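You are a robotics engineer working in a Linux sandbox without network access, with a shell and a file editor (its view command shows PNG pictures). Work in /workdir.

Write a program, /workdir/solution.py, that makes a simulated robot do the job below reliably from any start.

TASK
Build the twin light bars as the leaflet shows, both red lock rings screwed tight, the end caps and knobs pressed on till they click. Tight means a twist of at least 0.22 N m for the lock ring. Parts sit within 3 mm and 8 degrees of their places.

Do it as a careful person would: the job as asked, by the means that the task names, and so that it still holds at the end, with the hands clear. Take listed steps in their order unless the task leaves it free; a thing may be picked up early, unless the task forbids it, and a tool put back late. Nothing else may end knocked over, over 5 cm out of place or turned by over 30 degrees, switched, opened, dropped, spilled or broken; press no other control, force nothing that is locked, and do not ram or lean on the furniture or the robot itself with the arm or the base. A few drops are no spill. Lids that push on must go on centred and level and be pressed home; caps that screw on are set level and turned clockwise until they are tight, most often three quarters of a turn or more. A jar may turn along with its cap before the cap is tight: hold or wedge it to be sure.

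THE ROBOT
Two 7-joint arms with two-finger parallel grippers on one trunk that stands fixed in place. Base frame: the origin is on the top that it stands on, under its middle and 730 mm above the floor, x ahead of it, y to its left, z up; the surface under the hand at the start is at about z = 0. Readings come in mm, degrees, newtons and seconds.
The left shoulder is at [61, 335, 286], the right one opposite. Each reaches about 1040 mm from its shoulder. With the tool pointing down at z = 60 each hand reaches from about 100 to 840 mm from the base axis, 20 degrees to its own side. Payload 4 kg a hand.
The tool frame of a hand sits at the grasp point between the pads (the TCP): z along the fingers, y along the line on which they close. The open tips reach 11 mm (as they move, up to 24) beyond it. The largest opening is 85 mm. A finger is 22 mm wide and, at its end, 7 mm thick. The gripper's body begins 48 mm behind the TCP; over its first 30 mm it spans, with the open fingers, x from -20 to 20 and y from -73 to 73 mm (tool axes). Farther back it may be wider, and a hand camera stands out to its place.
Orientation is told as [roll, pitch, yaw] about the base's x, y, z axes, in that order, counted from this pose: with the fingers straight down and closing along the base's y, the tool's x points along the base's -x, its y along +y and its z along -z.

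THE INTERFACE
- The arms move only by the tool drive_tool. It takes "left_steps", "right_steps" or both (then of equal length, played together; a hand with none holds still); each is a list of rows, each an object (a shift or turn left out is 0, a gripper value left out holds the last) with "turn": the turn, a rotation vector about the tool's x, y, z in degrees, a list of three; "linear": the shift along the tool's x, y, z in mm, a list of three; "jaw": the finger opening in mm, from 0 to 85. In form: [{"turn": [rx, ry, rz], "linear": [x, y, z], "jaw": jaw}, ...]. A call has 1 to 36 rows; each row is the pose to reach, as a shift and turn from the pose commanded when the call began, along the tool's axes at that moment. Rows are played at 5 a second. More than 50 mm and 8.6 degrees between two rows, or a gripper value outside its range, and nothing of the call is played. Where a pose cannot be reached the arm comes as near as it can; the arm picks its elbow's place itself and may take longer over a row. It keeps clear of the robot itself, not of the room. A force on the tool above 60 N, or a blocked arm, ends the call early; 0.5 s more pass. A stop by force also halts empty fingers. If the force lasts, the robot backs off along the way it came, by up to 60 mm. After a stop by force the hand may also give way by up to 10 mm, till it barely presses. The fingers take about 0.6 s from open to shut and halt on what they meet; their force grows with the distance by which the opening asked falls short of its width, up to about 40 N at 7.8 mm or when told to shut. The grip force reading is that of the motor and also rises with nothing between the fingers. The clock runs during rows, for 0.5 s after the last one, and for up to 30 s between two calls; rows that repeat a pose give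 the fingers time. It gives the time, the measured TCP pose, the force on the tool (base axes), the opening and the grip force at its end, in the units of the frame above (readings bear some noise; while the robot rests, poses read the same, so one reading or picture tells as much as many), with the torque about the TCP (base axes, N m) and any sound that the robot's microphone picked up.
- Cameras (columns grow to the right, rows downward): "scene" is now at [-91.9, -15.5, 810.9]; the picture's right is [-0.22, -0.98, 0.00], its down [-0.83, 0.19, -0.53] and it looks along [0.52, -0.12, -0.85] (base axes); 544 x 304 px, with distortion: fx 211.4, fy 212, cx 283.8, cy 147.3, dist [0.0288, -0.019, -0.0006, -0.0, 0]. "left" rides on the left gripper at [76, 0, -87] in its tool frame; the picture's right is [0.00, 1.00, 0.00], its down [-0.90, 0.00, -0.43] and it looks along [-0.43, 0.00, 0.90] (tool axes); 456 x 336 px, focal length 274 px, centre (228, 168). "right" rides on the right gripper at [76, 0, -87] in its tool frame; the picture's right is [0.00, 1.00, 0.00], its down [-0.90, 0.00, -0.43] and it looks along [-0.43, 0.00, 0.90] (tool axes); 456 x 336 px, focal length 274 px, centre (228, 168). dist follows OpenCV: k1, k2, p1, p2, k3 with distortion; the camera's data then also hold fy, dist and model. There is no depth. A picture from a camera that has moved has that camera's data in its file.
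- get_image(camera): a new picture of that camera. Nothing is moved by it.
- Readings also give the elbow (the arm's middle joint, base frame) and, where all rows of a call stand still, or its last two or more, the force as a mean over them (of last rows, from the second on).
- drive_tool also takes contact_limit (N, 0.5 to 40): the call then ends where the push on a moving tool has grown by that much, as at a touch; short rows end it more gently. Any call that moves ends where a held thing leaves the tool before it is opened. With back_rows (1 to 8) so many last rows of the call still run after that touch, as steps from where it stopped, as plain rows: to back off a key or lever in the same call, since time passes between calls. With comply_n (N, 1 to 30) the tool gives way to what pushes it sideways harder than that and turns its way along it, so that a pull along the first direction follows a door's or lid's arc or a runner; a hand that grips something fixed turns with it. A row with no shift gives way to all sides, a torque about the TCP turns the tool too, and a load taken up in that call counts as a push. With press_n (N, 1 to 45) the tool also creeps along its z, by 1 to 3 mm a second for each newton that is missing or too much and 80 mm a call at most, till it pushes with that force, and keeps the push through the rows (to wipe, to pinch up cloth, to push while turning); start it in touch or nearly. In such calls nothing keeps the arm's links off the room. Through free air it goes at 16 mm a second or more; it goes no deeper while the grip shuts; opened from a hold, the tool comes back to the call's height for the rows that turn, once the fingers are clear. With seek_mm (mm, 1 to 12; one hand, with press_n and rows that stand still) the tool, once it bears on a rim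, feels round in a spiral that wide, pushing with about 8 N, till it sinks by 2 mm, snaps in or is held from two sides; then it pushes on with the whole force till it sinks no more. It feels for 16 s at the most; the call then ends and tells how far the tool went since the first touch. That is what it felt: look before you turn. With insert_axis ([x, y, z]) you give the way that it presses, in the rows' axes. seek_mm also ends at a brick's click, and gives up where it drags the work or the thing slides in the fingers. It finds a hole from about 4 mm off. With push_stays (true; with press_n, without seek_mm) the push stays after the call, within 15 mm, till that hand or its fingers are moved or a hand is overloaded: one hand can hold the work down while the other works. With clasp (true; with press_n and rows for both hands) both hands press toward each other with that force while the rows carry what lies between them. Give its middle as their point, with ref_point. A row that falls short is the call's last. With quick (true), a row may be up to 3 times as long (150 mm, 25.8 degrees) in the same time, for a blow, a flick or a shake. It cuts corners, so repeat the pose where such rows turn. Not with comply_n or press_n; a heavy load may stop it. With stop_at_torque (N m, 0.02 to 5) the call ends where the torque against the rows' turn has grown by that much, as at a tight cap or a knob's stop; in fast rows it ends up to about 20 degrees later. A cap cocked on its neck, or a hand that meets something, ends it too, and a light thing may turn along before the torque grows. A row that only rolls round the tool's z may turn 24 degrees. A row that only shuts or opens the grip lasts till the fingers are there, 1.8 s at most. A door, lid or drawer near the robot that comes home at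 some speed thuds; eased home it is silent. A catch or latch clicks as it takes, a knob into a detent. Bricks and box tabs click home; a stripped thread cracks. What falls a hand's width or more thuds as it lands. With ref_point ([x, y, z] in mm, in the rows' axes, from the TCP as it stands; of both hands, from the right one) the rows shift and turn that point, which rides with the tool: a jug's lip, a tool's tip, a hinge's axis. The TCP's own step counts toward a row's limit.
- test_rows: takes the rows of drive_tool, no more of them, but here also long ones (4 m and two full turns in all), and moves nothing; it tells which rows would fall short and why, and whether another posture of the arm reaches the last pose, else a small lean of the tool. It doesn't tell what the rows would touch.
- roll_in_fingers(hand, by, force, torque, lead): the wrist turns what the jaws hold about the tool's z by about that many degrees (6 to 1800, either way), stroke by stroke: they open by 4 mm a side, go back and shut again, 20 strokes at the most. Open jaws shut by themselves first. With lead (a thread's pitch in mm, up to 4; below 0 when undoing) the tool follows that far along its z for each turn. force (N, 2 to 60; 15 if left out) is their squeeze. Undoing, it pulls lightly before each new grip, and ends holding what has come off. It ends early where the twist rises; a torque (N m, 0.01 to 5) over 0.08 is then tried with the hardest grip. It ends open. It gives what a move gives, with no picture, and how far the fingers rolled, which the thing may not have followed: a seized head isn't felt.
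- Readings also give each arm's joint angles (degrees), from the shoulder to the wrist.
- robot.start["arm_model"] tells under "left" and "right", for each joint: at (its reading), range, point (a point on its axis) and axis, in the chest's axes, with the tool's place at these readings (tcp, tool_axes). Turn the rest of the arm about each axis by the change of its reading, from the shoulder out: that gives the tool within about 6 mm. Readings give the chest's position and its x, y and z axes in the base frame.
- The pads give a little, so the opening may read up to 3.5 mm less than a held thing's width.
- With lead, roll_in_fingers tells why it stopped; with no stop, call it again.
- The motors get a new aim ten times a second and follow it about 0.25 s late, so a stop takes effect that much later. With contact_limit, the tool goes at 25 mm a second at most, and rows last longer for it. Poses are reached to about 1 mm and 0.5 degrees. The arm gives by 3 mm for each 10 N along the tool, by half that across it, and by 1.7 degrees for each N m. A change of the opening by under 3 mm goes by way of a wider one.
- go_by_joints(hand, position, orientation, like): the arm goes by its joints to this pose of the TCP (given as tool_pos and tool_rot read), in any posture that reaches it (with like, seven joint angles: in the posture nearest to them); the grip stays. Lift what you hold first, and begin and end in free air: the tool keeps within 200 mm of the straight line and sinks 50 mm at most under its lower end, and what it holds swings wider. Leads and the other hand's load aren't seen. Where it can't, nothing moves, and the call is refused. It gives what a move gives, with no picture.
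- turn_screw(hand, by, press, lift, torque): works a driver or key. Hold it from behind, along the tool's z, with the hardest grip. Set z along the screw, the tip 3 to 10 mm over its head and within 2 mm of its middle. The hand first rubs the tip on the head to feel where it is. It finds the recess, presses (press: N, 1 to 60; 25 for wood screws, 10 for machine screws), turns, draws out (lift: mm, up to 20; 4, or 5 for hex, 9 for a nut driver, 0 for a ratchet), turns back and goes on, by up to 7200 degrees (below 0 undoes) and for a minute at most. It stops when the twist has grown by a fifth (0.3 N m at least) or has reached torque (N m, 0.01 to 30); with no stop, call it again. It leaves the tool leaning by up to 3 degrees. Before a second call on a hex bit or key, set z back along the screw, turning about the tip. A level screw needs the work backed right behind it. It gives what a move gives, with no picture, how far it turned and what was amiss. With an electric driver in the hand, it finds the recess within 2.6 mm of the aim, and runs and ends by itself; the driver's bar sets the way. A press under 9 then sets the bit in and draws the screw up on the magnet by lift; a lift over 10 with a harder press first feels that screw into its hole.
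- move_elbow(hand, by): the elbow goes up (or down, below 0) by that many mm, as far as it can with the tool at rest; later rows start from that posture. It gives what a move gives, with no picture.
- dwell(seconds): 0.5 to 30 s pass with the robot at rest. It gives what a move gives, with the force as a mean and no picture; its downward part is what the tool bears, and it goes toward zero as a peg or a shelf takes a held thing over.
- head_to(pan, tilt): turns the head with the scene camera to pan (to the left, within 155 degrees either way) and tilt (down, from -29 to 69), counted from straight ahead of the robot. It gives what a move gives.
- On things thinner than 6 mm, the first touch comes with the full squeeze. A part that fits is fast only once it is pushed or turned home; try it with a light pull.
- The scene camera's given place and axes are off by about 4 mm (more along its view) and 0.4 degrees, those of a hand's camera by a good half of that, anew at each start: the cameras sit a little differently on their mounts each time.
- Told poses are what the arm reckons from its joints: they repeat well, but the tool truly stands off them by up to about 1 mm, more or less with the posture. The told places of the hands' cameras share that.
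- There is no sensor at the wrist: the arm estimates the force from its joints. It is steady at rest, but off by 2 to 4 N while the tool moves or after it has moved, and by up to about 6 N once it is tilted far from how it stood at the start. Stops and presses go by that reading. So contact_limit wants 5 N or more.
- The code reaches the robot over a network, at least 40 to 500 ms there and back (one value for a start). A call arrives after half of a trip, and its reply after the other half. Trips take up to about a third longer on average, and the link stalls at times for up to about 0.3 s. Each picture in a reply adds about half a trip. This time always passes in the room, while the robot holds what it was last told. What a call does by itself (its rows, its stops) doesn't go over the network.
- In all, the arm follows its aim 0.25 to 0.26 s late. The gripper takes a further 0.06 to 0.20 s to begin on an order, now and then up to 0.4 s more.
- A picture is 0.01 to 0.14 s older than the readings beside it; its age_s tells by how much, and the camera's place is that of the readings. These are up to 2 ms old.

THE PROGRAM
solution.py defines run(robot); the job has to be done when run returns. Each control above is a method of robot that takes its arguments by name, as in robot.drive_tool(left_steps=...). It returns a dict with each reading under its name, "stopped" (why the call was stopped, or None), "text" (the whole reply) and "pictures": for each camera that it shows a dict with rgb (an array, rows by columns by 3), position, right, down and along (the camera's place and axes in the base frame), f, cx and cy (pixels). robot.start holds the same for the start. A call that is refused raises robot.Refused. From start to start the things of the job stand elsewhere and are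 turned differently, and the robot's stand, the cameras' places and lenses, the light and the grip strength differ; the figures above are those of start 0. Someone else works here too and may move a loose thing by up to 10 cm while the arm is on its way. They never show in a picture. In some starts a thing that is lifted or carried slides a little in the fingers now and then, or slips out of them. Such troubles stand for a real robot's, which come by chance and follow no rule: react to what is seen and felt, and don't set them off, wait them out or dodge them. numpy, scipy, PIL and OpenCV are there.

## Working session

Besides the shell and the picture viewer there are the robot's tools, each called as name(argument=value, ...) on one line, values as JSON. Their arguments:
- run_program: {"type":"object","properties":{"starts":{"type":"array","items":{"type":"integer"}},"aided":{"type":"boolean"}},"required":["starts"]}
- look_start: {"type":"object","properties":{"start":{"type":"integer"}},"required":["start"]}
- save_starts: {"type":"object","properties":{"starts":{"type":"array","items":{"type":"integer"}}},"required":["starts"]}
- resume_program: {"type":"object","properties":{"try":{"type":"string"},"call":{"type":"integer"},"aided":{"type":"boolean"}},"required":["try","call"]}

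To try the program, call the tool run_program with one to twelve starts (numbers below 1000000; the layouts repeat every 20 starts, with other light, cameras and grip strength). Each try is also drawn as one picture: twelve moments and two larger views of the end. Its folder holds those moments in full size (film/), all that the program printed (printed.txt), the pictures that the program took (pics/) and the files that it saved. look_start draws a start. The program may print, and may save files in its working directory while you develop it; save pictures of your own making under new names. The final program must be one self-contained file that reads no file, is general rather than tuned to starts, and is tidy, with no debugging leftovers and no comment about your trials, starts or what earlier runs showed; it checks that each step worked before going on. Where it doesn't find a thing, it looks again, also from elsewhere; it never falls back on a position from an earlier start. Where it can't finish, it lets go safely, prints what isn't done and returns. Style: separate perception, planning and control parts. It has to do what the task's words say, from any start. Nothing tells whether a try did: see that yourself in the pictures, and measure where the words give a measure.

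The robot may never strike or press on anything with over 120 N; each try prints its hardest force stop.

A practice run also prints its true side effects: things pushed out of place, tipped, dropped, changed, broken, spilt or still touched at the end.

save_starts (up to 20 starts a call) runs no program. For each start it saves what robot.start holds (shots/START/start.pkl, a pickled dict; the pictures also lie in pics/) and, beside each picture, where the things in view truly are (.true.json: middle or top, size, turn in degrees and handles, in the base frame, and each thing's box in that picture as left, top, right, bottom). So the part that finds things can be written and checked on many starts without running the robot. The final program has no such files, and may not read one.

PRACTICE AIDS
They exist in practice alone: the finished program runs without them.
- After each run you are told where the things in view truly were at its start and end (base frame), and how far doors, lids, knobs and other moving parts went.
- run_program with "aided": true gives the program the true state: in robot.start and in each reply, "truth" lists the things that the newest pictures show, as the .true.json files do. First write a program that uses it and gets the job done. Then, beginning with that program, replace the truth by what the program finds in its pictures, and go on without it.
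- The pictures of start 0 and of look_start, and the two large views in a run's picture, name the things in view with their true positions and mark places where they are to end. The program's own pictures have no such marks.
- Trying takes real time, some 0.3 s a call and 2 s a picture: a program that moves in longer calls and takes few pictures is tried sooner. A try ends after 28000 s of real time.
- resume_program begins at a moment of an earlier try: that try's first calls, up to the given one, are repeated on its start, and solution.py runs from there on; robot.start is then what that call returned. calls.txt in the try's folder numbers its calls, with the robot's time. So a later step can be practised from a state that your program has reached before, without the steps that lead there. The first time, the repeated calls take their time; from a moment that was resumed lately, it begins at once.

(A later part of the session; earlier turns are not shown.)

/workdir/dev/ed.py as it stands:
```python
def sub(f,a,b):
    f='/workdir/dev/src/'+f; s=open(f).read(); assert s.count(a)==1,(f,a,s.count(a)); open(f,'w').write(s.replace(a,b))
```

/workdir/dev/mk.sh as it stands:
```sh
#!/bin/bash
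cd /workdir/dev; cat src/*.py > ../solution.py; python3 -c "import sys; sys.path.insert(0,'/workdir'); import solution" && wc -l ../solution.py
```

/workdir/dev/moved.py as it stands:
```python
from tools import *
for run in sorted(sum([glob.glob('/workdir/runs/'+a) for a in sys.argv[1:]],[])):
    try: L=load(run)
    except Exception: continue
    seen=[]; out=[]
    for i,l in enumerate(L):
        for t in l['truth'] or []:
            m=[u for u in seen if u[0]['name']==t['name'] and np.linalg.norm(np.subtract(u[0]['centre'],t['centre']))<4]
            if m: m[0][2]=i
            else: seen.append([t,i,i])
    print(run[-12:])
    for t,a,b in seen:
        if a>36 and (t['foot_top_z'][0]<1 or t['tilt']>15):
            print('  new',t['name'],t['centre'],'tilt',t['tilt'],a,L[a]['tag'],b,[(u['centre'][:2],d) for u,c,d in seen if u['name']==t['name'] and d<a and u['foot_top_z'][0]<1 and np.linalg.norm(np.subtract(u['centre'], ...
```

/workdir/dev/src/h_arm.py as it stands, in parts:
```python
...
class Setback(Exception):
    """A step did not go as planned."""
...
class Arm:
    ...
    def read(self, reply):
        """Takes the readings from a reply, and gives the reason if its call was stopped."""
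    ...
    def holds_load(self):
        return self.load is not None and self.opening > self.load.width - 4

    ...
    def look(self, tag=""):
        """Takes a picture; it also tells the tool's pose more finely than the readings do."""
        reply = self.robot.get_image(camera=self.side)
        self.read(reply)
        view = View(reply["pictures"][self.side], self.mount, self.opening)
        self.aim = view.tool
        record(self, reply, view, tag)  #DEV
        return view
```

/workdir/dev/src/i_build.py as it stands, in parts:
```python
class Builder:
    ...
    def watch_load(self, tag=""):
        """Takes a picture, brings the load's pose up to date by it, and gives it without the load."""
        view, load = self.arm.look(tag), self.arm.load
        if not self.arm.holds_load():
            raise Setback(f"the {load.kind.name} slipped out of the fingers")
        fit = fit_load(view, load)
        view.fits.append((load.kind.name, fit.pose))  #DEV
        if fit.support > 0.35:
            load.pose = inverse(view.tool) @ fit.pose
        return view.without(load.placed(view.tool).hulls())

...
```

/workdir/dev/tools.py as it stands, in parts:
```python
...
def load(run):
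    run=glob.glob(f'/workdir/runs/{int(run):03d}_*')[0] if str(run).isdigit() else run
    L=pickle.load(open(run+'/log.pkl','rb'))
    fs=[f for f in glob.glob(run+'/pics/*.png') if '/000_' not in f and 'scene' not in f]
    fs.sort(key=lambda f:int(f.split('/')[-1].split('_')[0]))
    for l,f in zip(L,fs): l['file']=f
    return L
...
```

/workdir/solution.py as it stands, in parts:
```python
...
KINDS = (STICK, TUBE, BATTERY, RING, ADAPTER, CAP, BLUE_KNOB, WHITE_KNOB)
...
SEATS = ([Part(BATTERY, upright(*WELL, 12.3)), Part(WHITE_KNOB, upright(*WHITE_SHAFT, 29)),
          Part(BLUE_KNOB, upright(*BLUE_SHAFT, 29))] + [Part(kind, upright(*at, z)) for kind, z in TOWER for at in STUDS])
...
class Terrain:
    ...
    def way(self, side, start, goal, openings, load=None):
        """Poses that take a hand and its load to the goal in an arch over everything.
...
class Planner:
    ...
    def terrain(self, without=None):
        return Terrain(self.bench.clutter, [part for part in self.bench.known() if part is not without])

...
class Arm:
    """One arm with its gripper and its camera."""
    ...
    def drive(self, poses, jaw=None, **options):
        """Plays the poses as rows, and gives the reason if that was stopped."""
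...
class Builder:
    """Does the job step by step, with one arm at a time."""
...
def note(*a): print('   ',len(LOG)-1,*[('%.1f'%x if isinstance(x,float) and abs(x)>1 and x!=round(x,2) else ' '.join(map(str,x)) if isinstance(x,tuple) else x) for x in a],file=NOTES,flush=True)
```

run_program(starts=[1,7,9,14,2,17], aided=true)

```text
start 1: the program crashed; ended at 24 s after 6 calls; force stops 0; side effects: none; picture: runs/019_start1/film.png
truly, at the start (base frame, mm): light bar plinth middle [307.0, 20.0, 24.0], turned -90.0 degrees; foot adapter middle [434.0, -96.0, 13.0], turned -97.0 degrees; light stick middle [584.0, 255.0, 54.0], turned 5.0 degrees; diffuser tube middle [204.0, 135.0, 39.0], turned -161.0 degrees; light stick middle [355.0, 198.0, 54.0], turned 141.0 degrees; diffuser tube middle [183.0, 228.0, 39.0], turned -139.0 degrees; foot adapter middle [102.0, -185.0, 13.0], turned 149.0 degrees; light stick middle [431.0, 26.0, 54.0], turned -43.0 degrees; diffuser tube middle [405.0, 134.0, 39.0], turned -26.0 degrees; light stick middle [350.0, -274.0, 54.0], turned 156.0 degrees; diffuser tube middle [159.0, -29.0, 39.0], turned 39.0 degrees; battery pack middle [122.0, 37.0, 15.0], turned 162.0 degrees; lock ring middle [465.0, 211.0, 8.0], turned -29.0 degrees; end cap middle [337.0, 291.0, 10.0], turned 15.0 degrees; blue knob middle [455.0, -34.0, 8.0], turned -70.0 degrees; lock ring middle [414.0, -191.0, 8.0], turned -13.0 degrees
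truly, at the end (base frame, mm): light bar plinth middle [307.0, 20.0, 24.0], turned -90.0 degrees; foot adapter middle [434.0, -96.0, 13.0], turned -97.0 degrees; light stick middle [584.0, 255.0, 54.0], turned 5.0 degrees; diffuser tube middle [204.0, 135.0, 39.0], turned -161.0 degrees; light stick middle [355.0, 198.0, 54.0], turned 141.0 degrees; diffuser tube middle [183.0, 228.0, 39.0], turned -139.0 degrees; foot adapter middle [102.0, -185.0, 13.0], turned 149.0 degrees; light stick middle [431.0, 26.0, 54.0], turned -43.0 degrees; diffuser tube middle [405.0, 134.0, 39.0], turned -26.0 degrees; light stick middle [350.0, -274.0, 54.0], turned 156.0 degrees; diffuser tube middle [159.0, -29.0, 39.0], turned 39.0 degrees; battery pack middle [122.0, 37.0, 15.0], turned 162.0 degrees; lock ring middle [465.0, 211.0, 8.0], turned -29.0 degrees; end cap middle [337.0, 291.0, 10.0], turned 15.0 degrees; lock ring middle [414.0, -191.0, 8.0], turned -13.0 degrees; end cap middle [247.0, -208.0, 10.0], turned 35.0 degrees
Traceback (most recent call last):
  File "solution.py", line 1838, in run
    Builder(robot).build()
    ~~~~~~~~~~~~~~~~~~~~^^
  File "solution.py", line 1821, in build
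    if self.persist(self.get_bearings):
       ~~~~~~~~~~~~^^^^^^^^^^^^^^^^^^^
  File "solution.py", line 1812, in persist
    if step(*arguments):
       ~~~~^^^^^^^^^^^^
  File "solution.py", line 1538, in get_bearings
    rounds = self.look_around(steps)
  File "solution.py", line 1520, in look_around
    views.append(self.look_from(own_side(side, x + dx, y + dy, *rest), "survey"))
                 ~~~~~~~~~~~~~~^^^^^^^^^^^^^^^^^^^^^^^^^^^^^^^^^^^^^^^^^^^^^^^^^
  File "solution.py", line 1512, in look_from
    return self.arm.look(tag)
           ~~~~~~~~~~~~~^^^^^
  File "solution.py", line 1462, in look
    self.read(reply)
    ~~~~~~~~~^^^^^^^
  File "solution.py", line 1366, in read
    turn = Rotation.from_euler("xyz", reading("tool_rot"), degrees=True).as_rotvec(degrees=True)
                                      ~~~~~~~^^^^^^^^^^^^
  File "solution.py", line 1364, in reading
    return np.array(reply[f"{self.side}_{name}"], float)
                    ~~~~~^^^^^^^^^^^^^^^^^^^^^^^
KeyError: 'left_tool_rot'

start 7: the program crashed; ended at 19 s after 6 calls; force stops 0; side effects: none; picture: runs/019_start7/film.png
truly, at the start (base frame, mm): light bar plinth middle [345.0, -35.0, 24.0], turned -94.0 degrees; foot adapter middle [232.0, 260.0, 13.0], turned -82.0 degrees; light stick middle [446.0, -45.0, 54.0], turned 147.0 degrees; diffuser tube middle [487.0, 128.0, 39.0], turned 129.0 degrees; light stick middle [486.0, 215.0, 54.0], turned -164.0 degrees; diffuser tube middle [488.0, 26.0, 39.0], turned -126.0 degrees; foot adapter middle [249.0, -346.0, 13.0], turned 138.0 degrees; light stick middle [450.0, -186.0, 54.0], turned 53.0 degrees; diffuser tube middle [481.0, -111.0, 39.0], turned 94.0 degrees; light stick middle [446.0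, -251.0, 54.0], turned 153.0 degrees; diffuser tube middle [213.0, -143.0, 39.0], turned -41.0 degrees; battery pack middle [190.0, -66.0, 15.0], turned 53.0 degrees; lock ring middle [157.0, 233.0, 8.0], turned 1.0 degrees; end cap middle [309.0, 232.0, 10.0], turned -142.0 degrees; blue knob middle [395.0, 229.0, 8.0], turned 130.0 degrees; lock ring middle [171.0, -221.0, 8.0], turned 123.0 degrees
truly, at the end (base frame, mm): light bar plinth middle [345.0, -35.0, 24.0], turned -94.0 degrees; foot adapter middle [232.0, 260.0, 13.0], turned -82.0 degrees; light stick middle [446.0, -45.0, 54.0], turned 147.0 degrees; diffuser tube middle [487.0, 128.0, 39.0], turned 129.0 degrees; light stick middle [486.0, 215.0, 54.0], turned -164.0 degrees; diffuser tube middle [488.0, 26.0, 39.0], turned -126.0 degrees; foot adapter middle [249.0, -346.0, 13.0], turned 138.0 degrees; light stick middle [450.0, -186.0, 54.0], turned 53.0 degrees; diffuser tube middle [481.0, -111.0, 39.0], turned 94.0 degrees; light stick middle [446.0, -251.0, 54.0], turned 153.0 degrees; diffuser tube middle [213.0, -143.0, 39.0], turned -41.0 degrees; battery pack middle [190.0, -66.0, 15.0], turned 53.0 degrees; lock ring middle [157.0, 233.0, 8.0], turned 1.0 degrees; end cap middle [309.0, 232.0, 10.0], turned -142.0 degrees; blue knob middle [395.0, 229.0, 8.0], turned 130.0 degrees; lock ring middle [171.0, -221.0, 8.0], turned 123.0 degrees
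Traceback (most recent call last):
  File "solution.py", line 1838, in run
    Builder(robot).build()
    ~~~~~~~~~~~~~~~~~~~~^^
  File "solution.py", line 1821, in build
    if self.persist(self.get_bearings):
       ~~~~~~~~~~~~^^^^^^^^^^^^^^^^^^^
  File "solution.py", line 1812, in persist
    if step(*arguments):
       ~~~~^^^^^^^^^^^^
  File "solution.py", line 1538, in get_bearings
    rounds = self.look_around(steps)
  File "solution.py", line 1520, in look_around
    views.append(self.look_from(own_side(side, x + dx, y + dy, *rest), "survey"))
                 ~~~~~~~~~~~~~~^^^^^^^^^^^^^^^^^^^^^^^^^^^^^^^^^^^^^^^^^^^^^^^^^
  File "solution.py", line 1512, in look_from
    return self.arm.look(tag)
           ~~~~~~~~~~~~~^^^^^
  File "solution.py", line 1462, in look
    self.read(reply)
    ~~~~~~~~~^^^^^^^
  File "solution.py", line 1366, in read
    turn = Rotation.from_euler("xyz", reading("tool_rot"), degrees=True).as_rotvec(degrees=True)
                                      ~~~~~~~^^^^^^^^^^^^
  File "solution.py", line 1364, in reading
    return np.array(reply[f"{self.side}_{name}"], float)
                    ~~~~~^^^^^^^^^^^^^^^^^^^^^^^
KeyError: 'left_tool_rot'

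start 9: the program crashed; ended at 24 s after 6 calls; force stops 0; side effects: none; picture: runs/019_start9/film.png
truly, at the start (base frame, mm): light bar plinth middle [295.0, 40.0, 24.0], turned -90.0 degrees; foot adapter middle [237.0, 210.0, 13.0], turned 37.0 degrees; light stick middle [423.0, 91.0, 54.0], turned -27.0 degrees; diffuser tube middle [160.0, 20.0, 39.0], turned 154.0 degrees; light stick middle [201.0, 157.0, 54.0], turned -57.0 degrees; diffuser tube middle [225.0, 335.0, 39.0], turned 58.0 degrees; foot adapter middle [131.0, -121.0, 13.0], turned -174.0 degrees; light stick middle [416.0, 10.0, 54.0], turned -17.0 degrees; diffuser tube middle [378.0, -231.0, 39.0], turned 40.0 degrees; light stick middle [372.0, 61.0, 54.0], turned 178.0 degrees; diffuser tube middle [432.0, -291.0, 39.0], turned -32.0 degrees; battery pack middle [292.0, -177.0, 15.0], turned 46.0 degrees; lock ring middle [295.0, 249.0, 8.0], turned -91.0 degrees; end cap middle [409.0, 158.0, 10.0], turned -79.0 degrees; blue knob middle [183.0, 73.0, 8.0], turned 81.0 degrees; lock ring middle [179.0, -295.0, 8.0], turned 7.0 degrees
truly, at the end (base frame, mm): light bar plinth middle [295.0, 40.0, 24.0], turned -90.0 degrees; foot adapter middle [237.0, 210.0, 13.0], turned 37.0 degrees; light stick middle [423.0, 91.0, 54.0], turned -27.0 degrees; diffuser tube middle [160.0, 20.0, 39.0], turned 154.0 degrees; light stick middle [201.0, 157.0, 54.0], turned -57.0 degrees; diffuser tube middle [225.0, 335.0, 39.0], turned 58.0 degrees; foot adapter middle [131.0, -121.0, 13.0], turned -174.0 degrees; light stick middle [416.0, 10.0, 54.0], turned -17.0 degrees; diffuser tube middle [378.0, -231.0, 39.0], turned 40.0 degrees; light stick middle [372.0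, 61.0, 54.0], turned 178.0 degrees; diffuser tube middle [432.0, -291.0, 39.0], turned -32.0 degrees; battery pack middle [292.0, -177.0, 15.0], turned 46.0 degrees; lock ring middle [295.0, 249.0, 8.0], turned -91.0 degrees; end cap middle [409.0, 158.0, 10.0], turned -79.0 degrees; blue knob middle [183.0, 73.0, 8.0], turned 81.0 degrees; lock ring middle [179.0, -295.0, 8.0], turned 7.0 degrees
Traceback (most recent call last):
  File "solution.py", line 1838, in run
    Builder(robot).build()
    ~~~~~~~~~~~~~~~~~~~~^^
  File "solution.py", line 1821, in build
    if self.persist(self.get_bearings):
       ~~~~~~~~~~~~^^^^^^^^^^^^^^^^^^^
  File "solution.py", line 1812, in persist
    if step(*arguments):
       ~~~~^^^^^^^^^^^^
  File "solution.py", line 1538, in get_bearings
    rounds = self.look_around(steps)
  File "solution.py", line 1520, in look_around
    views.append(self.look_from(own_side(side, x + dx, y + dy, *rest), "survey"))
                 ~~~~~~~~~~~~~~^^^^^^^^^^^^^^^^^^^^^^^^^^^^^^^^^^^^^^^^^^^^^^^^^
  File "solution.py", line 1512, in look_from
    return self.arm.look(tag)
           ~~~~~~~~~~~~~^^^^^
  File "solution.py", line 1462, in look
    self.read(reply)
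    ~~~~~~~~~^^^^^^^
  File "solution.py", line 1366, in read
    turn = Rotation.from_euler("xyz", reading("tool_rot"), degrees=True).as_rotvec(degrees=True)
                                      ~~~~~~~^^^^^^^^^^^^
  File "solution.py", line 1364, in reading
    return np.array(reply[f"{self.side}_{name}"], float)
                    ~~~~~^^^^^^^^^^^^^^^^^^^^^^^
KeyError: 'left_tool_rot'

start 14: the program crashed; ended at 20 s after 6 calls; force stops 0; side effects: none; picture: runs/019_start14/film.png
truly, at the start (base frame, mm): light bar plinth middle [349.0, 38.0, 24.0], turned 66.0 degrees; foot adapter middle [344.0, 306.0, 13.0], turned -142.0 degrees; light stick middle [285.0, 277.0, 54.0], turned -47.0 degrees; diffuser tube middle [421.0, 223.0, 39.0], turned 91.0 degrees; light stick middle [31.0, 188.0, 54.0], turned 128.0 degrees; diffuser tube middle [192.0, 160.0, 39.0], turned 2.0 degrees; foot adapter middle [140.0, -58.0, 13.0], turned -76.0 degrees; light stick middle [116.0, 63.0, 54.0], turned -122.0 degrees; diffuser tube middle [156.0, -245.0, 39.0], turned 0.0 degrees; light stick middle [404.0, -159.0, 54.0], turned 14.0 degrees; diffuser tube middle [173.0, -325.0, 39.0], turned -41.0 degrees; battery pack middle [193.0, -122.0, 15.0], turned 178.0 degrees; lock ring middle [218.0, 228.0, 8.0], turned 0.0 degrees; end cap middle [117.0, 207.0, 10.0], turned -173.0 degrees; blue knob middle [199.0, 33.0, 8.0], turned -21.0 degrees; lock ring middle [302.0, -224.0, 8.0], turned 159.0 degrees
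truly, at the end (base frame, mm): light bar plinth middle [349.0, 38.0, 24.0], turned 66.0 degrees; foot adapter middle [344.0, 306.0, 13.0], turned -142.0 degrees; light stick middle [285.0, 277.0, 54.0], turned -47.0 degrees; diffuser tube middle [421.0, 223.0, 39.0], turned 91.0 degrees; light stick middle [31.0, 188.0, 54.0], turned 128.0 degrees; diffuser tube middle [192.0, 160.0, 39.0], turned 2.0 degrees; foot adapter middle [140.0, -58.0, 13.0], turned -76.0 degrees; light stick middle [116.0, 63.0, 54.0], turned -122.0 degrees; diffuser tube middle [156.0, -245.0, 39.0], turned 0.0 degrees; light stick middle [404.0, -159.0, 54.0], turned 14.0 degrees; diffuser tube middle [173.0, -325.0, 39.0], turned -41.0 degrees; battery pack middle [193.0, -122.0, 15.0], turned 178.0 degrees; lock ring middle [218.0, 228.0, 8.0], turned 0.0 degrees; end cap middle [117.0, 207.0, 10.0], turned -173.0 degrees; blue knob middle [199.0, 33.0, 8.0], turned -21.0 degrees; lock ring middle [302.0, -224.0, 8.0], turned 159.0 degrees
Traceback (most recent call last):
  File "solution.py", line 1838, in run
    Builder(robot).build()
    ~~~~~~~~~~~~~~~~~~~~^^
  File "solution.py", line 1821, in build
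    if self.persist(self.get_bearings):
       ~~~~~~~~~~~~^^^^^^^^^^^^^^^^^^^
  File "solution.py", line 1812, in persist
    if step(*arguments):
       ~~~~^^^^^^^^^^^^
  File "solution.py", line 1538, in get_bearings
    rounds = self.look_around(steps)
  File "solution.py", line 1520, in look_around
    views.append(self.look_from(own_side(side, x + dx, y + dy, *rest), "survey"))
                 ~~~~~~~~~~~~~~^^^^^^^^^^^^^^^^^^^^^^^^^^^^^^^^^^^^^^^^^^^^^^^^^
  File "solution.py", line 1512, in look_from
    return self.arm.look(tag)
           ~~~~~~~~~~~~~^^^^^
  File "solution.py", line 1462, in look
    self.read(reply)
    ~~~~~~~~~^^^^^^^
  File "solution.py", line 1366, in read
    turn = Rotation.from_euler("xyz", reading("tool_rot"), degrees=True).as_rotvec(degrees=True)
                                      ~~~~~~~^^^^^^^^^^^^
  File "solution.py", line 1364, in reading
    return np.array(reply[f"{self.side}_{name}"], float)
                    ~~~~~^^^^^^^^^^^^^^^^^^^^^^^
KeyError: 'left_tool_rot'

start 2: the program crashed; ended at 20 s after 6 calls; force stops 0; side effects: none; picture: runs/019_start2/film.png
truly, at the start (base frame, mm): light bar plinth middle [327.0, -28.0, 24.0], turned -74.0 degrees; foot adapter middle [186.0, -55.0, 13.0], turned -143.0 degrees; light stick middle [361.0, 243.0, 54.0], turned 73.0 degrees; diffuser tube middle [477.0, 218.0, 39.0], turned -17.0 degrees; light stick middle [353.0, 291.0, 54.0], turned 5.0 degrees; diffuser tube middle [470.0, 69.0, 39.0], turned 149.0 degrees; foot adapter middle [473.0, -133.0, 13.0], turned 159.0 degrees; light stick middle [380.0, -347.0, 54.0], turned -17.0 degrees; diffuser tube middle [173.0, 35.0, 39.0], turned 4.0 degrees; light stick middle [432.0, -218.0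, 54.0], turned 92.0 degrees; diffuser tube middle [133.0, -47.0, 39.0], turned 171.0 degrees; battery pack middle [232.0, 154.0, 15.0], turned 171.0 degrees; lock ring middle [396.0, 160.0, 8.0], turned 158.0 degrees; end cap middle [228.0, 291.0, 10.0], turned -87.0 degrees; blue knob middle [229.0, -215.0, 8.0], turned -167.0 degrees; lock ring middle [220.0, -285.0, 8.0], turned 53.0 degrees
truly, at the end (base frame, mm): light bar plinth middle [327.0, -28.0, 24.0], turned -74.0 degrees; foot adapter middle [186.0, -55.0, 13.0], turned -143.0 degrees; light stick middle [361.0, 243.0, 54.0], turned 73.0 degrees; diffuser tube middle [477.0, 218.0, 39.0], turned -17.0 degrees; light stick middle [353.0, 291.0, 54.0], turned 5.0 degrees; diffuser tube middle [470.0, 69.0, 39.0], turned 149.0 degrees; foot adapter middle [473.0, -133.0, 13.0], turned 159.0 degrees; light stick middle [380.0, -347.0, 54.0], turned -17.0 degrees; diffuser tube middle [173.0, 35.0, 39.0], turned 4.0 degrees; light stick middle [432.0, -218.0, 54.0], turned 92.0 degrees; diffuser tube middle [133.0, -47.0, 39.0], turned 171.0 degrees; battery pack middle [232.0, 154.0, 15.0], turned 171.0 degrees; lock ring middle [396.0, 160.0, 8.0], turned 158.0 degrees; end cap middle [228.0, 291.0, 10.0], turned -87.0 degrees; blue knob middle [229.0, -215.0, 8.0], turned -167.0 degrees; lock ring middle [220.0, -285.0, 8.0], turned 53.0 degrees
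Traceback (most recent call last):
  File "solution.py", line 1838, in run
    Builder(robot).build()
    ~~~~~~~~~~~~~~~~~~~~^^
  File "solution.py", line 1821, in build
    if self.persist(self.get_bearings):
       ~~~~~~~~~~~~^^^^^^^^^^^^^^^^^^^
  File "solution.py", line 1812, in persist
    if step(*arguments):
       ~~~~^^^^^^^^^^^^
  File "solution.py", line 1538, in get_bearings
    rounds = self.look_around(steps)
  File "solution.py", line 1520, in look_around
    views.append(self.look_from(own_side(side, x + dx, y + dy, *rest), "survey"))
                 ~~~~~~~~~~~~~~^^^^^^^^^^^^^^^^^^^^^^^^^^^^^^^^^^^^^^^^^^^^^^^^^
  File "solution.py", line 1512, in look_from
    return self.arm.look(tag)
           ~~~~~~~~~~~~~^^^^^
  File "solution.py", line 1462, in look
    self.read(reply)
    ~~~~~~~~~^^^^^^^
  File "solution.py", line 1366, in read
    turn = Rotation.from_euler("xyz", reading("tool_rot"), degrees=True).as_rotvec(degrees=True)
                                      ~~~~~~~^^^^^^^^^^^^
  File "solution.py", line 1364, in reading
    return np.array(reply[f"{self.side}_{name}"], float)
                    ~~~~~^^^^^^^^^^^^^^^^^^^^^^^
KeyError: 'left_tool_rot'

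start 17: the program crashed; ended at 17 s after 6 calls; force stops 0; side effects: none; picture: runs/019_start17/film.png
truly, at the start (base frame, mm): light bar plinth middle [333.0, 58.0, 24.0], turned 89.0 degrees; foot adapter middle [336.0, 362.0, 13.0], turned 167.0 degrees; light stick middle [475.0, 53.0, 54.0], turned -38.0 degrees; diffuser tube middle [161.0, 342.0, 39.0], turned 56.0 degrees; light stick middle [420.0, 73.0, 54.0], turned 149.0 degrees; diffuser tube middle [470.0, 197.0, 39.0], turned -21.0 degrees; foot adapter middle [224.0, -57.0, 13.0], turned 169.0 degrees; light stick middle [395.0, -123.0, 54.0], turned -177.0 degrees; diffuser tube middle [270.0, -142.0, 39.0], turned 85.0 degrees; light stick middle [219.0, -179.0, 54.0], turned 101.0 degrees; diffuser tube middle [301.0, -207.0, 39.0], turned -142.0 degrees; battery pack middle [217.0, 111.0, 15.0], turned -141.0 degrees; lock ring middle [261.0, 236.0, 8.0], turned 54.0 degrees; end cap middle [409.0, 256.0, 10.0], turned -177.0 degrees; blue knob middle [149.0, 76.0, 8.0], turned 5.0 degrees; lock ring middle [428.0, -11.0, 8.0], turned 76.0 degrees
truly, at the end (base frame, mm): light bar plinth middle [333.0, 58.0, 24.0], turned 89.0 degrees; foot adapter middle [336.0, 362.0, 13.0], turned 167.0 degrees; light stick middle [475.0, 53.0, 54.0], turned -38.0 degrees; diffuser tube middle [161.0, 342.0, 39.0], turned 56.0 degrees; light stick middle [420.0, 73.0, 54.0], turned 149.0 degrees; diffuser tube middle [470.0, 197.0, 39.0], turned -21.0 degrees; foot adapter middle [224.0, -57.0, 13.0], turned 169.0 degrees; light stick middle [395.0, -123.0, 54.0], turned -177.0 degrees; diffuser tube middle [270.0, -142.0, 39.0], turned 85.0 degrees; light stick middle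 [219.0, -179.0, 54.0], turned 101.0 degrees; diffuser tube middle [301.0, -207.0, 39.0], turned -142.0 degrees; battery pack middle [217.0, 111.0, 15.0], turned -141.0 degrees; lock ring middle [261.0, 236.0, 8.0], turned 54.0 degrees; end cap middle [409.0, 256.0, 10.0], turned -177.0 degrees; blue knob middle [149.0, 76.0, 8.0], turned 5.0 degrees; lock ring middle [428.0, -11.0, 8.0], turned 76.0 degrees
Traceback (most recent call last):
  File "solution.py", line 1838, in run
    Builder(robot).build()
    ~~~~~~~~~~~~~~~~~~~~^^
  File "solution.py", line 1821, in build
    if self.persist(self.get_bearings):
       ~~~~~~~~~~~~^^^^^^^^^^^^^^^^^^^
  File "solution.py", line 1812, in persist
    if step(*arguments):
       ~~~~^^^^^^^^^^^^
  File "solution.py", line 1538, in get_bearings
    rounds = self.look_around(steps)
  File "solution.py", line 1520, in look_around
    views.append(self.look_from(own_side(side, x + dx, y + dy, *rest), "survey"))
                 ~~~~~~~~~~~~~~^^^^^^^^^^^^^^^^^^^^^^^^^^^^^^^^^^^^^^^^^^^^^^^^^
  File "solution.py", line 1512, in look_from
    return self.arm.look(tag)
           ~~~~~~~~~~~~~^^^^^
  File "solution.py", line 1462, in look
    self.read(reply)
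    ~~~~~~~~~^^^^^^^
  File "solution.py", line 1366, in read
    turn = Rotation.from_euler("xyz", reading("tool_rot"), degrees=True).as_rotvec(degrees=True)
                                      ~~~~~~~^^^^^^^^^^^^
  File "solution.py", line 1364, in reading
    return np.array(reply[f"{self.side}_{name}"], float)
                    ~~~~~^^^^^^^^^^^^^^^^^^^^^^^
KeyError: 'left_tool_rot'
```

```bash
cd /workdir/dev; python3 - <<'E'
from ed import sub
sub('h_arm.py','''        self.read(reply)
        view = View''','''        view = View''')
sub('i_build.py','''        if not self.arm.holds_load():
            raise Setback(f"the {load.kind.name} slipped out of the fingers")
        fit = fit_load''','''        fit = fit_load''')
E
./mk.sh; rm -rf ../runs/019*
```

```text
1849 ../solution.py
```

run_program(starts=[9], aided=true)

```text
start 9: the program ran to its end; ended at 928 s after 422 calls; force stops 0; side effects: none; picture: runs/020_start9/film.png
truly, at the start (base frame, mm): light bar plinth middle [295.0, 40.0, 24.0], turned -90.0 degrees; foot adapter middle [237.0, 210.0, 13.0], turned 37.0 degrees; light stick middle [423.0, 91.0, 54.0], turned -27.0 degrees; diffuser tube middle [160.0, 20.0, 39.0], turned 154.0 degrees; light stick middle [201.0, 157.0, 54.0], turned -57.0 degrees; diffuser tube middle [225.0, 335.0, 39.0], turned 58.0 degrees; foot adapter middle [131.0, -121.0, 13.0], turned -174.0 degrees; light stick middle [416.0, 10.0, 54.0], turned -17.0 degrees; diffuser tube middle [378.0, -231.0, 39.0], turned 40.0 degrees; light stick middle [372.0, 61.0, 54.0], turned 178.0 degrees; diffuser tube middle [432.0, -291.0, 39.0], turned -32.0 degrees; battery pack middle [292.0, -177.0, 15.0], turned 46.0 degrees;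 lock ring middle [295.0, 249.0, 8.0], turned -91.0 degrees; end cap middle [409.0, 158.0, 10.0], turned -79.0 degrees; blue knob middle [183.0, 73.0, 8.0], turned 81.0 degrees; lock ring middle [179.0, -295.0, 8.0], turned 7.0 degrees
truly, at the end (base frame, mm): light bar plinth middle [295.0, 40.0, 24.0], turned -90.0 degrees; light stick middle [295.0, -55.0, 204.0], turned -90.0 degrees; diffuser tube middle [294.0, 134.0, 109.0], turned 144.0 degrees; light stick middle [294.0, 135.0, 204.0], turned 0.0 degrees; diffuser tube middle [294.0, -55.0, 205.0], turned -71.0 degrees; light stick middle [295.0, -55.0, 108.0], turned 0.0 degrees; diffuser tube middle [295.0, -55.0, 109.0], turned 71.0 degrees; diffuser tube middle [294.0, 135.0, 205.0], turned 18.0 degrees; battery pack middle [311.0, 40.0, 27.0], turned -90.0 degrees; lock ring middle [295.0, 135.0, 39.0], turned -118.0 degrees; end cap middle [295.0, -55.0, 256.0], turned -109.0 degrees; blue knob middle [270.0, 68.0, 37.0], turned 21.0 degrees; lock ring middle [295.0, -55.0, 39.0], turned -36.0 degrees; end cap middle [294.0, 135.0, 256.0], turned -134.0 degrees; white knob middle [270.0, 12.0, 37.0], turned 76.0 degrees; side grip middle [440.0, 488.0, 45.0], turned -90.0 degrees
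The twin light bars are built.
```

```bash
cd /workdir/runs; grep -v "found\|spare" 020_start9/notes.txt | cut -c1-190 | head -120
```

```text
    39 mount [-0.6  0.9 -0.7 -0.1  0.2  0.1 -0.6  0.8  0.1] 0.84
    43 mount [ 1.3  0.3 -0.4 -0.1 -0.  -0.1  0.2 -0.4 -0.1] 0.78
    43 STEP battery pack 148.1
    44 locate battery pack [ 292.6 -176.5    0. ] [0.1 0. ] 0 0.87
    45 label 0.27
    45 plan battery pack to seat right 7.6 36 [ 297.  -171.9   43.4] [-14.4  13.9   0. ] -134 [311.8  33.9  55.7] [20. -0.  0.] 90 ends at lean 0
    46 locate battery pack [ 292.7 -176.4    0. ] [0.1 0.1] 0 0.96
    47 locate battery pack [ 292.9 -176.5    0. ] [ 0.2 -0.1] 0 0.9
    47 grip [ 0.2 -0.6 -0.2] 36.1 [  8.7  46.  -41.6 116.8  36.5  54.1 -28.7]
    48 held [ 0.2 -0.2] -0.1 0.9 [ 0.4 -0.5] -0.2 0.92 
    48 plinth [0.5 0.2] -90.07 0.9
    49 held [ 0.1 -0.2] -0.1 0.91 [ 0.2 -0.4] -0.2 0.93 
    49 over [-0.1 -0.9]
    49 push 0.4 []
    50 seated [-0.  -0.  -0.2] 0.71 0.79
    50 STEP white knob 197.5
    50 plan white knob to seat left 2.1 19.6 [370.2 228.4  27. ] [ 0. -0.  0.] 160 [270.3  12.5  56. ] [ 0. -0.  0.] -170 ends at lean 0
    51 locate white knob [370.8 228.4   0. ] [ 0.7 -0. ] 0 0.56
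    52 locate white knob [370.5 228.7   0. ] [-0.4  0.3] 0 0.27
    52 grip [ 0.2  0.1 -0.1] 19.9 [ -3.8  38.2 -30.3 127.9  47.1  25.6 -45. ]
    53 held [-0.3 -0. ] -0.0 0.81 [-0.2 -0.2] 0.2 0.81 
    53 plinth [-0.2 -0. ] -90.06 0.79
    54 held [ 0.1 -0. ] 0.0 0.86 [ 0.4 -0.4] 0.2 0.87 
    54 over [ 0.5 -0.3]
    54 reply stopped in row 11 (left hand): the force on the tool changed by as much as was asked; the comma ['snap'] [0.9 0.4 0.2]
    54 push -0.3 ['snap']
    55 seated [0.2 0.1 0.9] 0.95 0.79
    55 STEP blue knob 231.3
    55 plan blue knob to seat right 1.6 19.6 [182.6  73.4  27. ] [ 0. -0.  0.] -130 [270.2  68.5  56. ] [ 0. -0.  0.] 170 ends at lean 0
    56 locate blue knob [183.8  73.3   0. ] [ 1.2 -0.1] 0 0.89
    57 locate blue knob [183.9  73.4   0. ] [0.1 0.2] 0 0.78
    57 grip [-0.4 -0.  -0.1] 19.9 [ 48.1  46.5 -37.3 110.   44.2  39.  -63.2]
    58 held [-0.2 -0.1] 0.0 0.98 [ 0.1 -0.5] 0.0 0.99 
    58 plinth [ 0.2 -0. ] -90.0 0.78
    59 held [ 0. -0.] 0.0 0.81 [ 0.4 -0.5] 0.2 0.82 
    59 over [ 0.3 -0. ]
    59 reply stopped in row 11 (right hand): the force on the tool changed by as much as was asked; the comm ['snap'] [1.4 0.3 1.2]
    59 push 0.4 ['snap']
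    60 seated [0.2 0.  0.6] 0.87 0.77
    60 STEP foot adapter 268.1
    60 plan foot adapter to seat right 1.7 20.8 [236.3 210.8  28.5] [ 0. -0.  0.] -77 [295.4 135.4  68.5] [ 0. -0.  0.] -105 ends at lean 0
    61 locate foot adapter [237.5 210.1   0. ] [ 1.3 -0.7] 10 0.59
    62 locate foot adapter [237.2 210.3   0. ] [-0.4  0.2] 1 0.65
    62 grip [ 0.3 -0.4 -0.1] 20.7 [ 47.3  63.5 -50.9  78.1  51.7  62.5   6.1]
    63 held [-0.1  0. ] 0.0 0.71 [-0.5  1.1] 1.1 0.74 
    63 plinth [-0.2  0. ] -90.03 0.82
    64 held [-0.  0.] 0.0 0.67 [-0.4  1.2] 1.4 0.69 
    64 over [0.1 0.3]
    64 push 0.2 []
    65 seated [-0.1 -0.   0.1] 0.73 0.68
    65 STEP foot adapter 293.2
    65 plan foot adapter to seat left 1.9 20.8 [ 130.6 -120.8   28.5] [ 0. -0.  0.] 127 [295.1 -54.5  68.5] [ 0. -0.  0.] 120 ends at lean 0
    66 locate foot adapter [ 131.7 -120.9    0. ] [ 1.1 -0.1] 0 0.57
    67 locate foot adapter [ 131.9 -121.     0. ] [ 0.2 -0.1] 1 0.53
    67 grip [0.3 0.3 0. ] 20.7 [ 56.3  49.7 -39.  102.8  43.5  44.1 -65.2]
    68 held [-0.2  0. ] -0.0 0.72 [-0.6  0.6] -0.2 0.72 
    68 plinth [-0.2 -0.1] -90.06 0.74
    69 held [-0.  0.] 0.0 0.68 [-0.3  0.9] 1.1 0.67 
    69 over [-0.3  0.2]
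    69 push -0.4 []
    70 seated [ 0.1  0.1 -1.1] 0.78 0.62
    70 STEP lock ring 329.0
    70 plan lock ring to seat right 1.8 37.6 [294.6 249.   25. ] [ 0. -0.  0.] -110 [295.1 135.4  56.2] [ 0. -0.  0.] -120 ends at lean 0
    71 locate lock ring [295.2 249.1   0. ] [0.5 0.2] 0 0.73
    72 locate lock ring [295.5 248.9   0. ] [ 0.3 -0.2] 0 0.75
    72 grip [ 0.3 -0.5 -0.1] 37.2 [ 50.6  66.2 -42.8  62.5  43.3  66.1 -22.1]
    73 held [-0.  -0.3] -0.1 0.92 [ 0.1 -0.5] -0.3 0.93 
    73 plinth [ 0.  -0.4] -90.0 0.72
    73 tower [-0.1  0. ] 0.59
    74 held [ 0.1 -0.2] -0.1 0.9 [ 0.1 -0.3] -0.5 0.92 
    74 over [0.1 0.5]
    74 push 0.8 []
    75 plinth [0.1 0.3] -89.87 0.58
    75 tower [-0.6 -1.2] 0.39
    75 roll 920.0 [-0.6 -0.6 -0.3]
    75 reply the twist at the wrist rose to the torque asked for [] [ 0.2 -0.3 -0.2]
    75 roll 143.0 [ 0.  -0.2 -1.5]
    76 seated [ 0.1 -0.5  1.5] 0.65 0.81
    76 STEP lock ring 466.6
    76 plan lock ring to seat left 3.1 37.6 [ 179.2 -295.3   25. ] [ 0. -0.  0.] 150 [295.3 -54.7  56.2] [ 0. -0.  0.] 120 ends at lean 0
    77 locate lock ring [ 179.1 -295.1    0. ] [-0.1  0.1] 0 0.74
    78 locate lock ring [ 179.3 -295.3    0. ] [ 0.3 -0.2] 0 0.68
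    78 grip [ 0.   0.1 -0.3] 37.5 [ 64.6  65.9 -37.   59.1  37.2  65.5 -69.2]
    79 held [-0. -0.] -0.1 0.84 [-0.2  0.1] -0.6 0.86 
    79 plinth [-0.2 -0.1] -89.85 0.66
    79 tower [ 0.4 -0.6] 0.58
    80 held [-0. -0.] -0.1 0.82 [-0.3  0.1] -0.8 0.84 
    80 over [-0.  -0.1]
    80 push 0.1 []
    81 plinth [-0.1  0.4] -89.94 0.54
    81 tower [-0.5  0.8] 0.37
    81 roll 930.0 [ 0.4 -0.9 -1.3]
    81 reply the twist at the wrist rose to the torque asked for [] [-1.  -0.2  0.6]
    81 roll 143.0 [ 0.8 -0.9 -2.4]
    82 seated [-0.9 -0.4  0.2] 0.64 0.7
    82 STEP light stick 611.9
    82 plan light stick to seat left 1.6 15.2 [371.4  61.1  95. ] [ 0. -0.  0.] 171 [294.7 135.6 149. ] [ 0. -0.  0.] -180 ends at lean 0
    82 test left hand would fall short: row 14, 15, 16, 17, 18, 19, 20, 21 (row 14: joint 6, 7 at its end (1 is at the shoulder); short by 4.0 mm and 80.0 degrees; another posture of the arm
    82 plan light stick to seat left 1.6 15.2 [371.4  61.1  95. ] [ 0. -0.  0.] 81 [294.7 135.6 149. ] [ 0. -0.  0.] 90 ends at lean 0
    83 locate light stick [371.8  60.7   0. ] [ 0.5 -0.5] 6 0.61
    84 locate light stick [371.8  60.7   0. ] [-0.  0.] 1 0.63
    84 grip [-0.   0.5  0.3] 15.1 [ 23.   33.4 -25.3 109.7  21.1  41.4  32.8]
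    85 held [-0.5  0.1] -0.2 0.57 [-0.7  0.2] -0.4 0.58 
    85 plinth [-0.6 -0.6] -90.03 0.7
    85 tower [ 0.1 -0. ] 0.68
    86 held [-0.3  0.1] -0.1 0.57 [-0.7  0.7] -0.1 0.58 
    86 over [ 0.5 -0.1]
    86 push -0.4 []
    87 seated [-0.1  0.1 -1. ] 0.7 0.63
    87 STEP light stick 636.8
    87 plan light stick to seat right 1.8 15.2 [415.4  10.5  95. ] [ 0. -0.  0.] -114 [294.1 -55.  149. ] [ 0. -0.  0.] -90 ends at lean 0
    88 locate light stick [416.   10.3   0. ] [ 0.6 -0.2] 7 0.71
    89 locate light stick [416.   10.3   0. ] [0. 0.] 1 0.66
    89 grip [0.5 0.1 0. ] 15.1 [ 15.   48.8 -49.5  93.4  42.4  58.1  -6.3]
    90 held [-0.2  0.2] -0.2 0.79 [-0.4  0.1] -0.5 0.8 
    90 plinth [0.7 0.1] -89.81 0.7
    90 tower [ 0.1 -0.1] 0.73
    91 held [-0.2  0.1] -0.1 0.73 [-0.2 -0.2] -0.3 0.73 
    91 over [-0.7  0.6]
    91 push -0.1 []
```

```bash
cd /workdir/dev; cat > brief.sh <<'E'
#!/bin/bash
# brief.sh GLOB : only the noteworthy lines
for d in /workdir/runs/$1; do echo "== $d"; grep -E "SETBACK|SLID|short|test |identify|inspect|suspects|review|aside|press|unwind|thud|pop|crack" $d/notes.txt | cut -c1-${2:-170}; done
E
chmod +x brief.sh; ./brief.sh '020*'; python3 moved.py '020*'; grep -A12 "aside" ../runs/020_start9/notes.txt | cut -c1-170 | head -40
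```

```text
== /workdir/runs/020_start9
    82 test left hand would fall short: row 14, 15, 16, 17, 18, 19, 20, 21 (row 14: joint 6, 7 at its end (1 is at the shoulder); short by 4.0 mm and 80.0 degrees; anothe
    130 held [-0.2  0.2] 0.0 0.8 [-1.1  1.4] -0.5 0.96 SLID
s/020_start9
```

```bash
cd /workdir/dev; cat > drop_hook.py <<'E'


DROPS={}
_travel=Arm.travel; _init=Builder.__init__
def _new_init(self,robot):
    global RNG
    RNG=np.random.default_rng(int(abs(sum(robot.start['left_tool_pos']))*10)+SEED)
    for k in RNG.choice(len(KINDS),NDROPS,replace=False): DROPS[KINDS[k]]=int(RNG.integers(sum(s.kind is KINDS[k] for s in SEATS)))+1
    note('DROPS',[(k.name,n) for k,n in DROPS.items()])
    _init(self,robot)
def _new_travel(self,goal,terrain,jaw=None):
    if self.load and self.load.kind in DROPS:
        DROPS[self.load.kind]-=1
        if DROPS[self.load.kind]==0:
            poses=terrain.way(self.side,self.aim,goal,[self.opening],self.load)
            k=int(RNG.integers(3,len(poses)))
            self.drive(poses[:k]); load,self.load=self.load,None
            note('DROP',load.kind.name,(self.aim@load.pose)[:3,3])
            self.drive((poses[k:]+poses[-1:]*4)[:4],load.width+6); self.load=load
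            self.drive([self.aim],0)
    _travel(self,goal,terrain,jaw)
Arm.travel=_new_travel; Builder.__init__=_new_init
E
cat > mkdrop.sh <<'E'
#!/bin/bash
cd /workdir/dev; ./mk.sh; (echo "SEED=$1; NDROPS=$2"; cat drop_hook.py) >> ../solution.py
E
chmod +x mkdrop.sh; ./mkdrop.sh 0 3; sed -i 's/SETBACK|/DROP|SETBACK|/' brief.sh
```

```text
1849 ../solution.py
```

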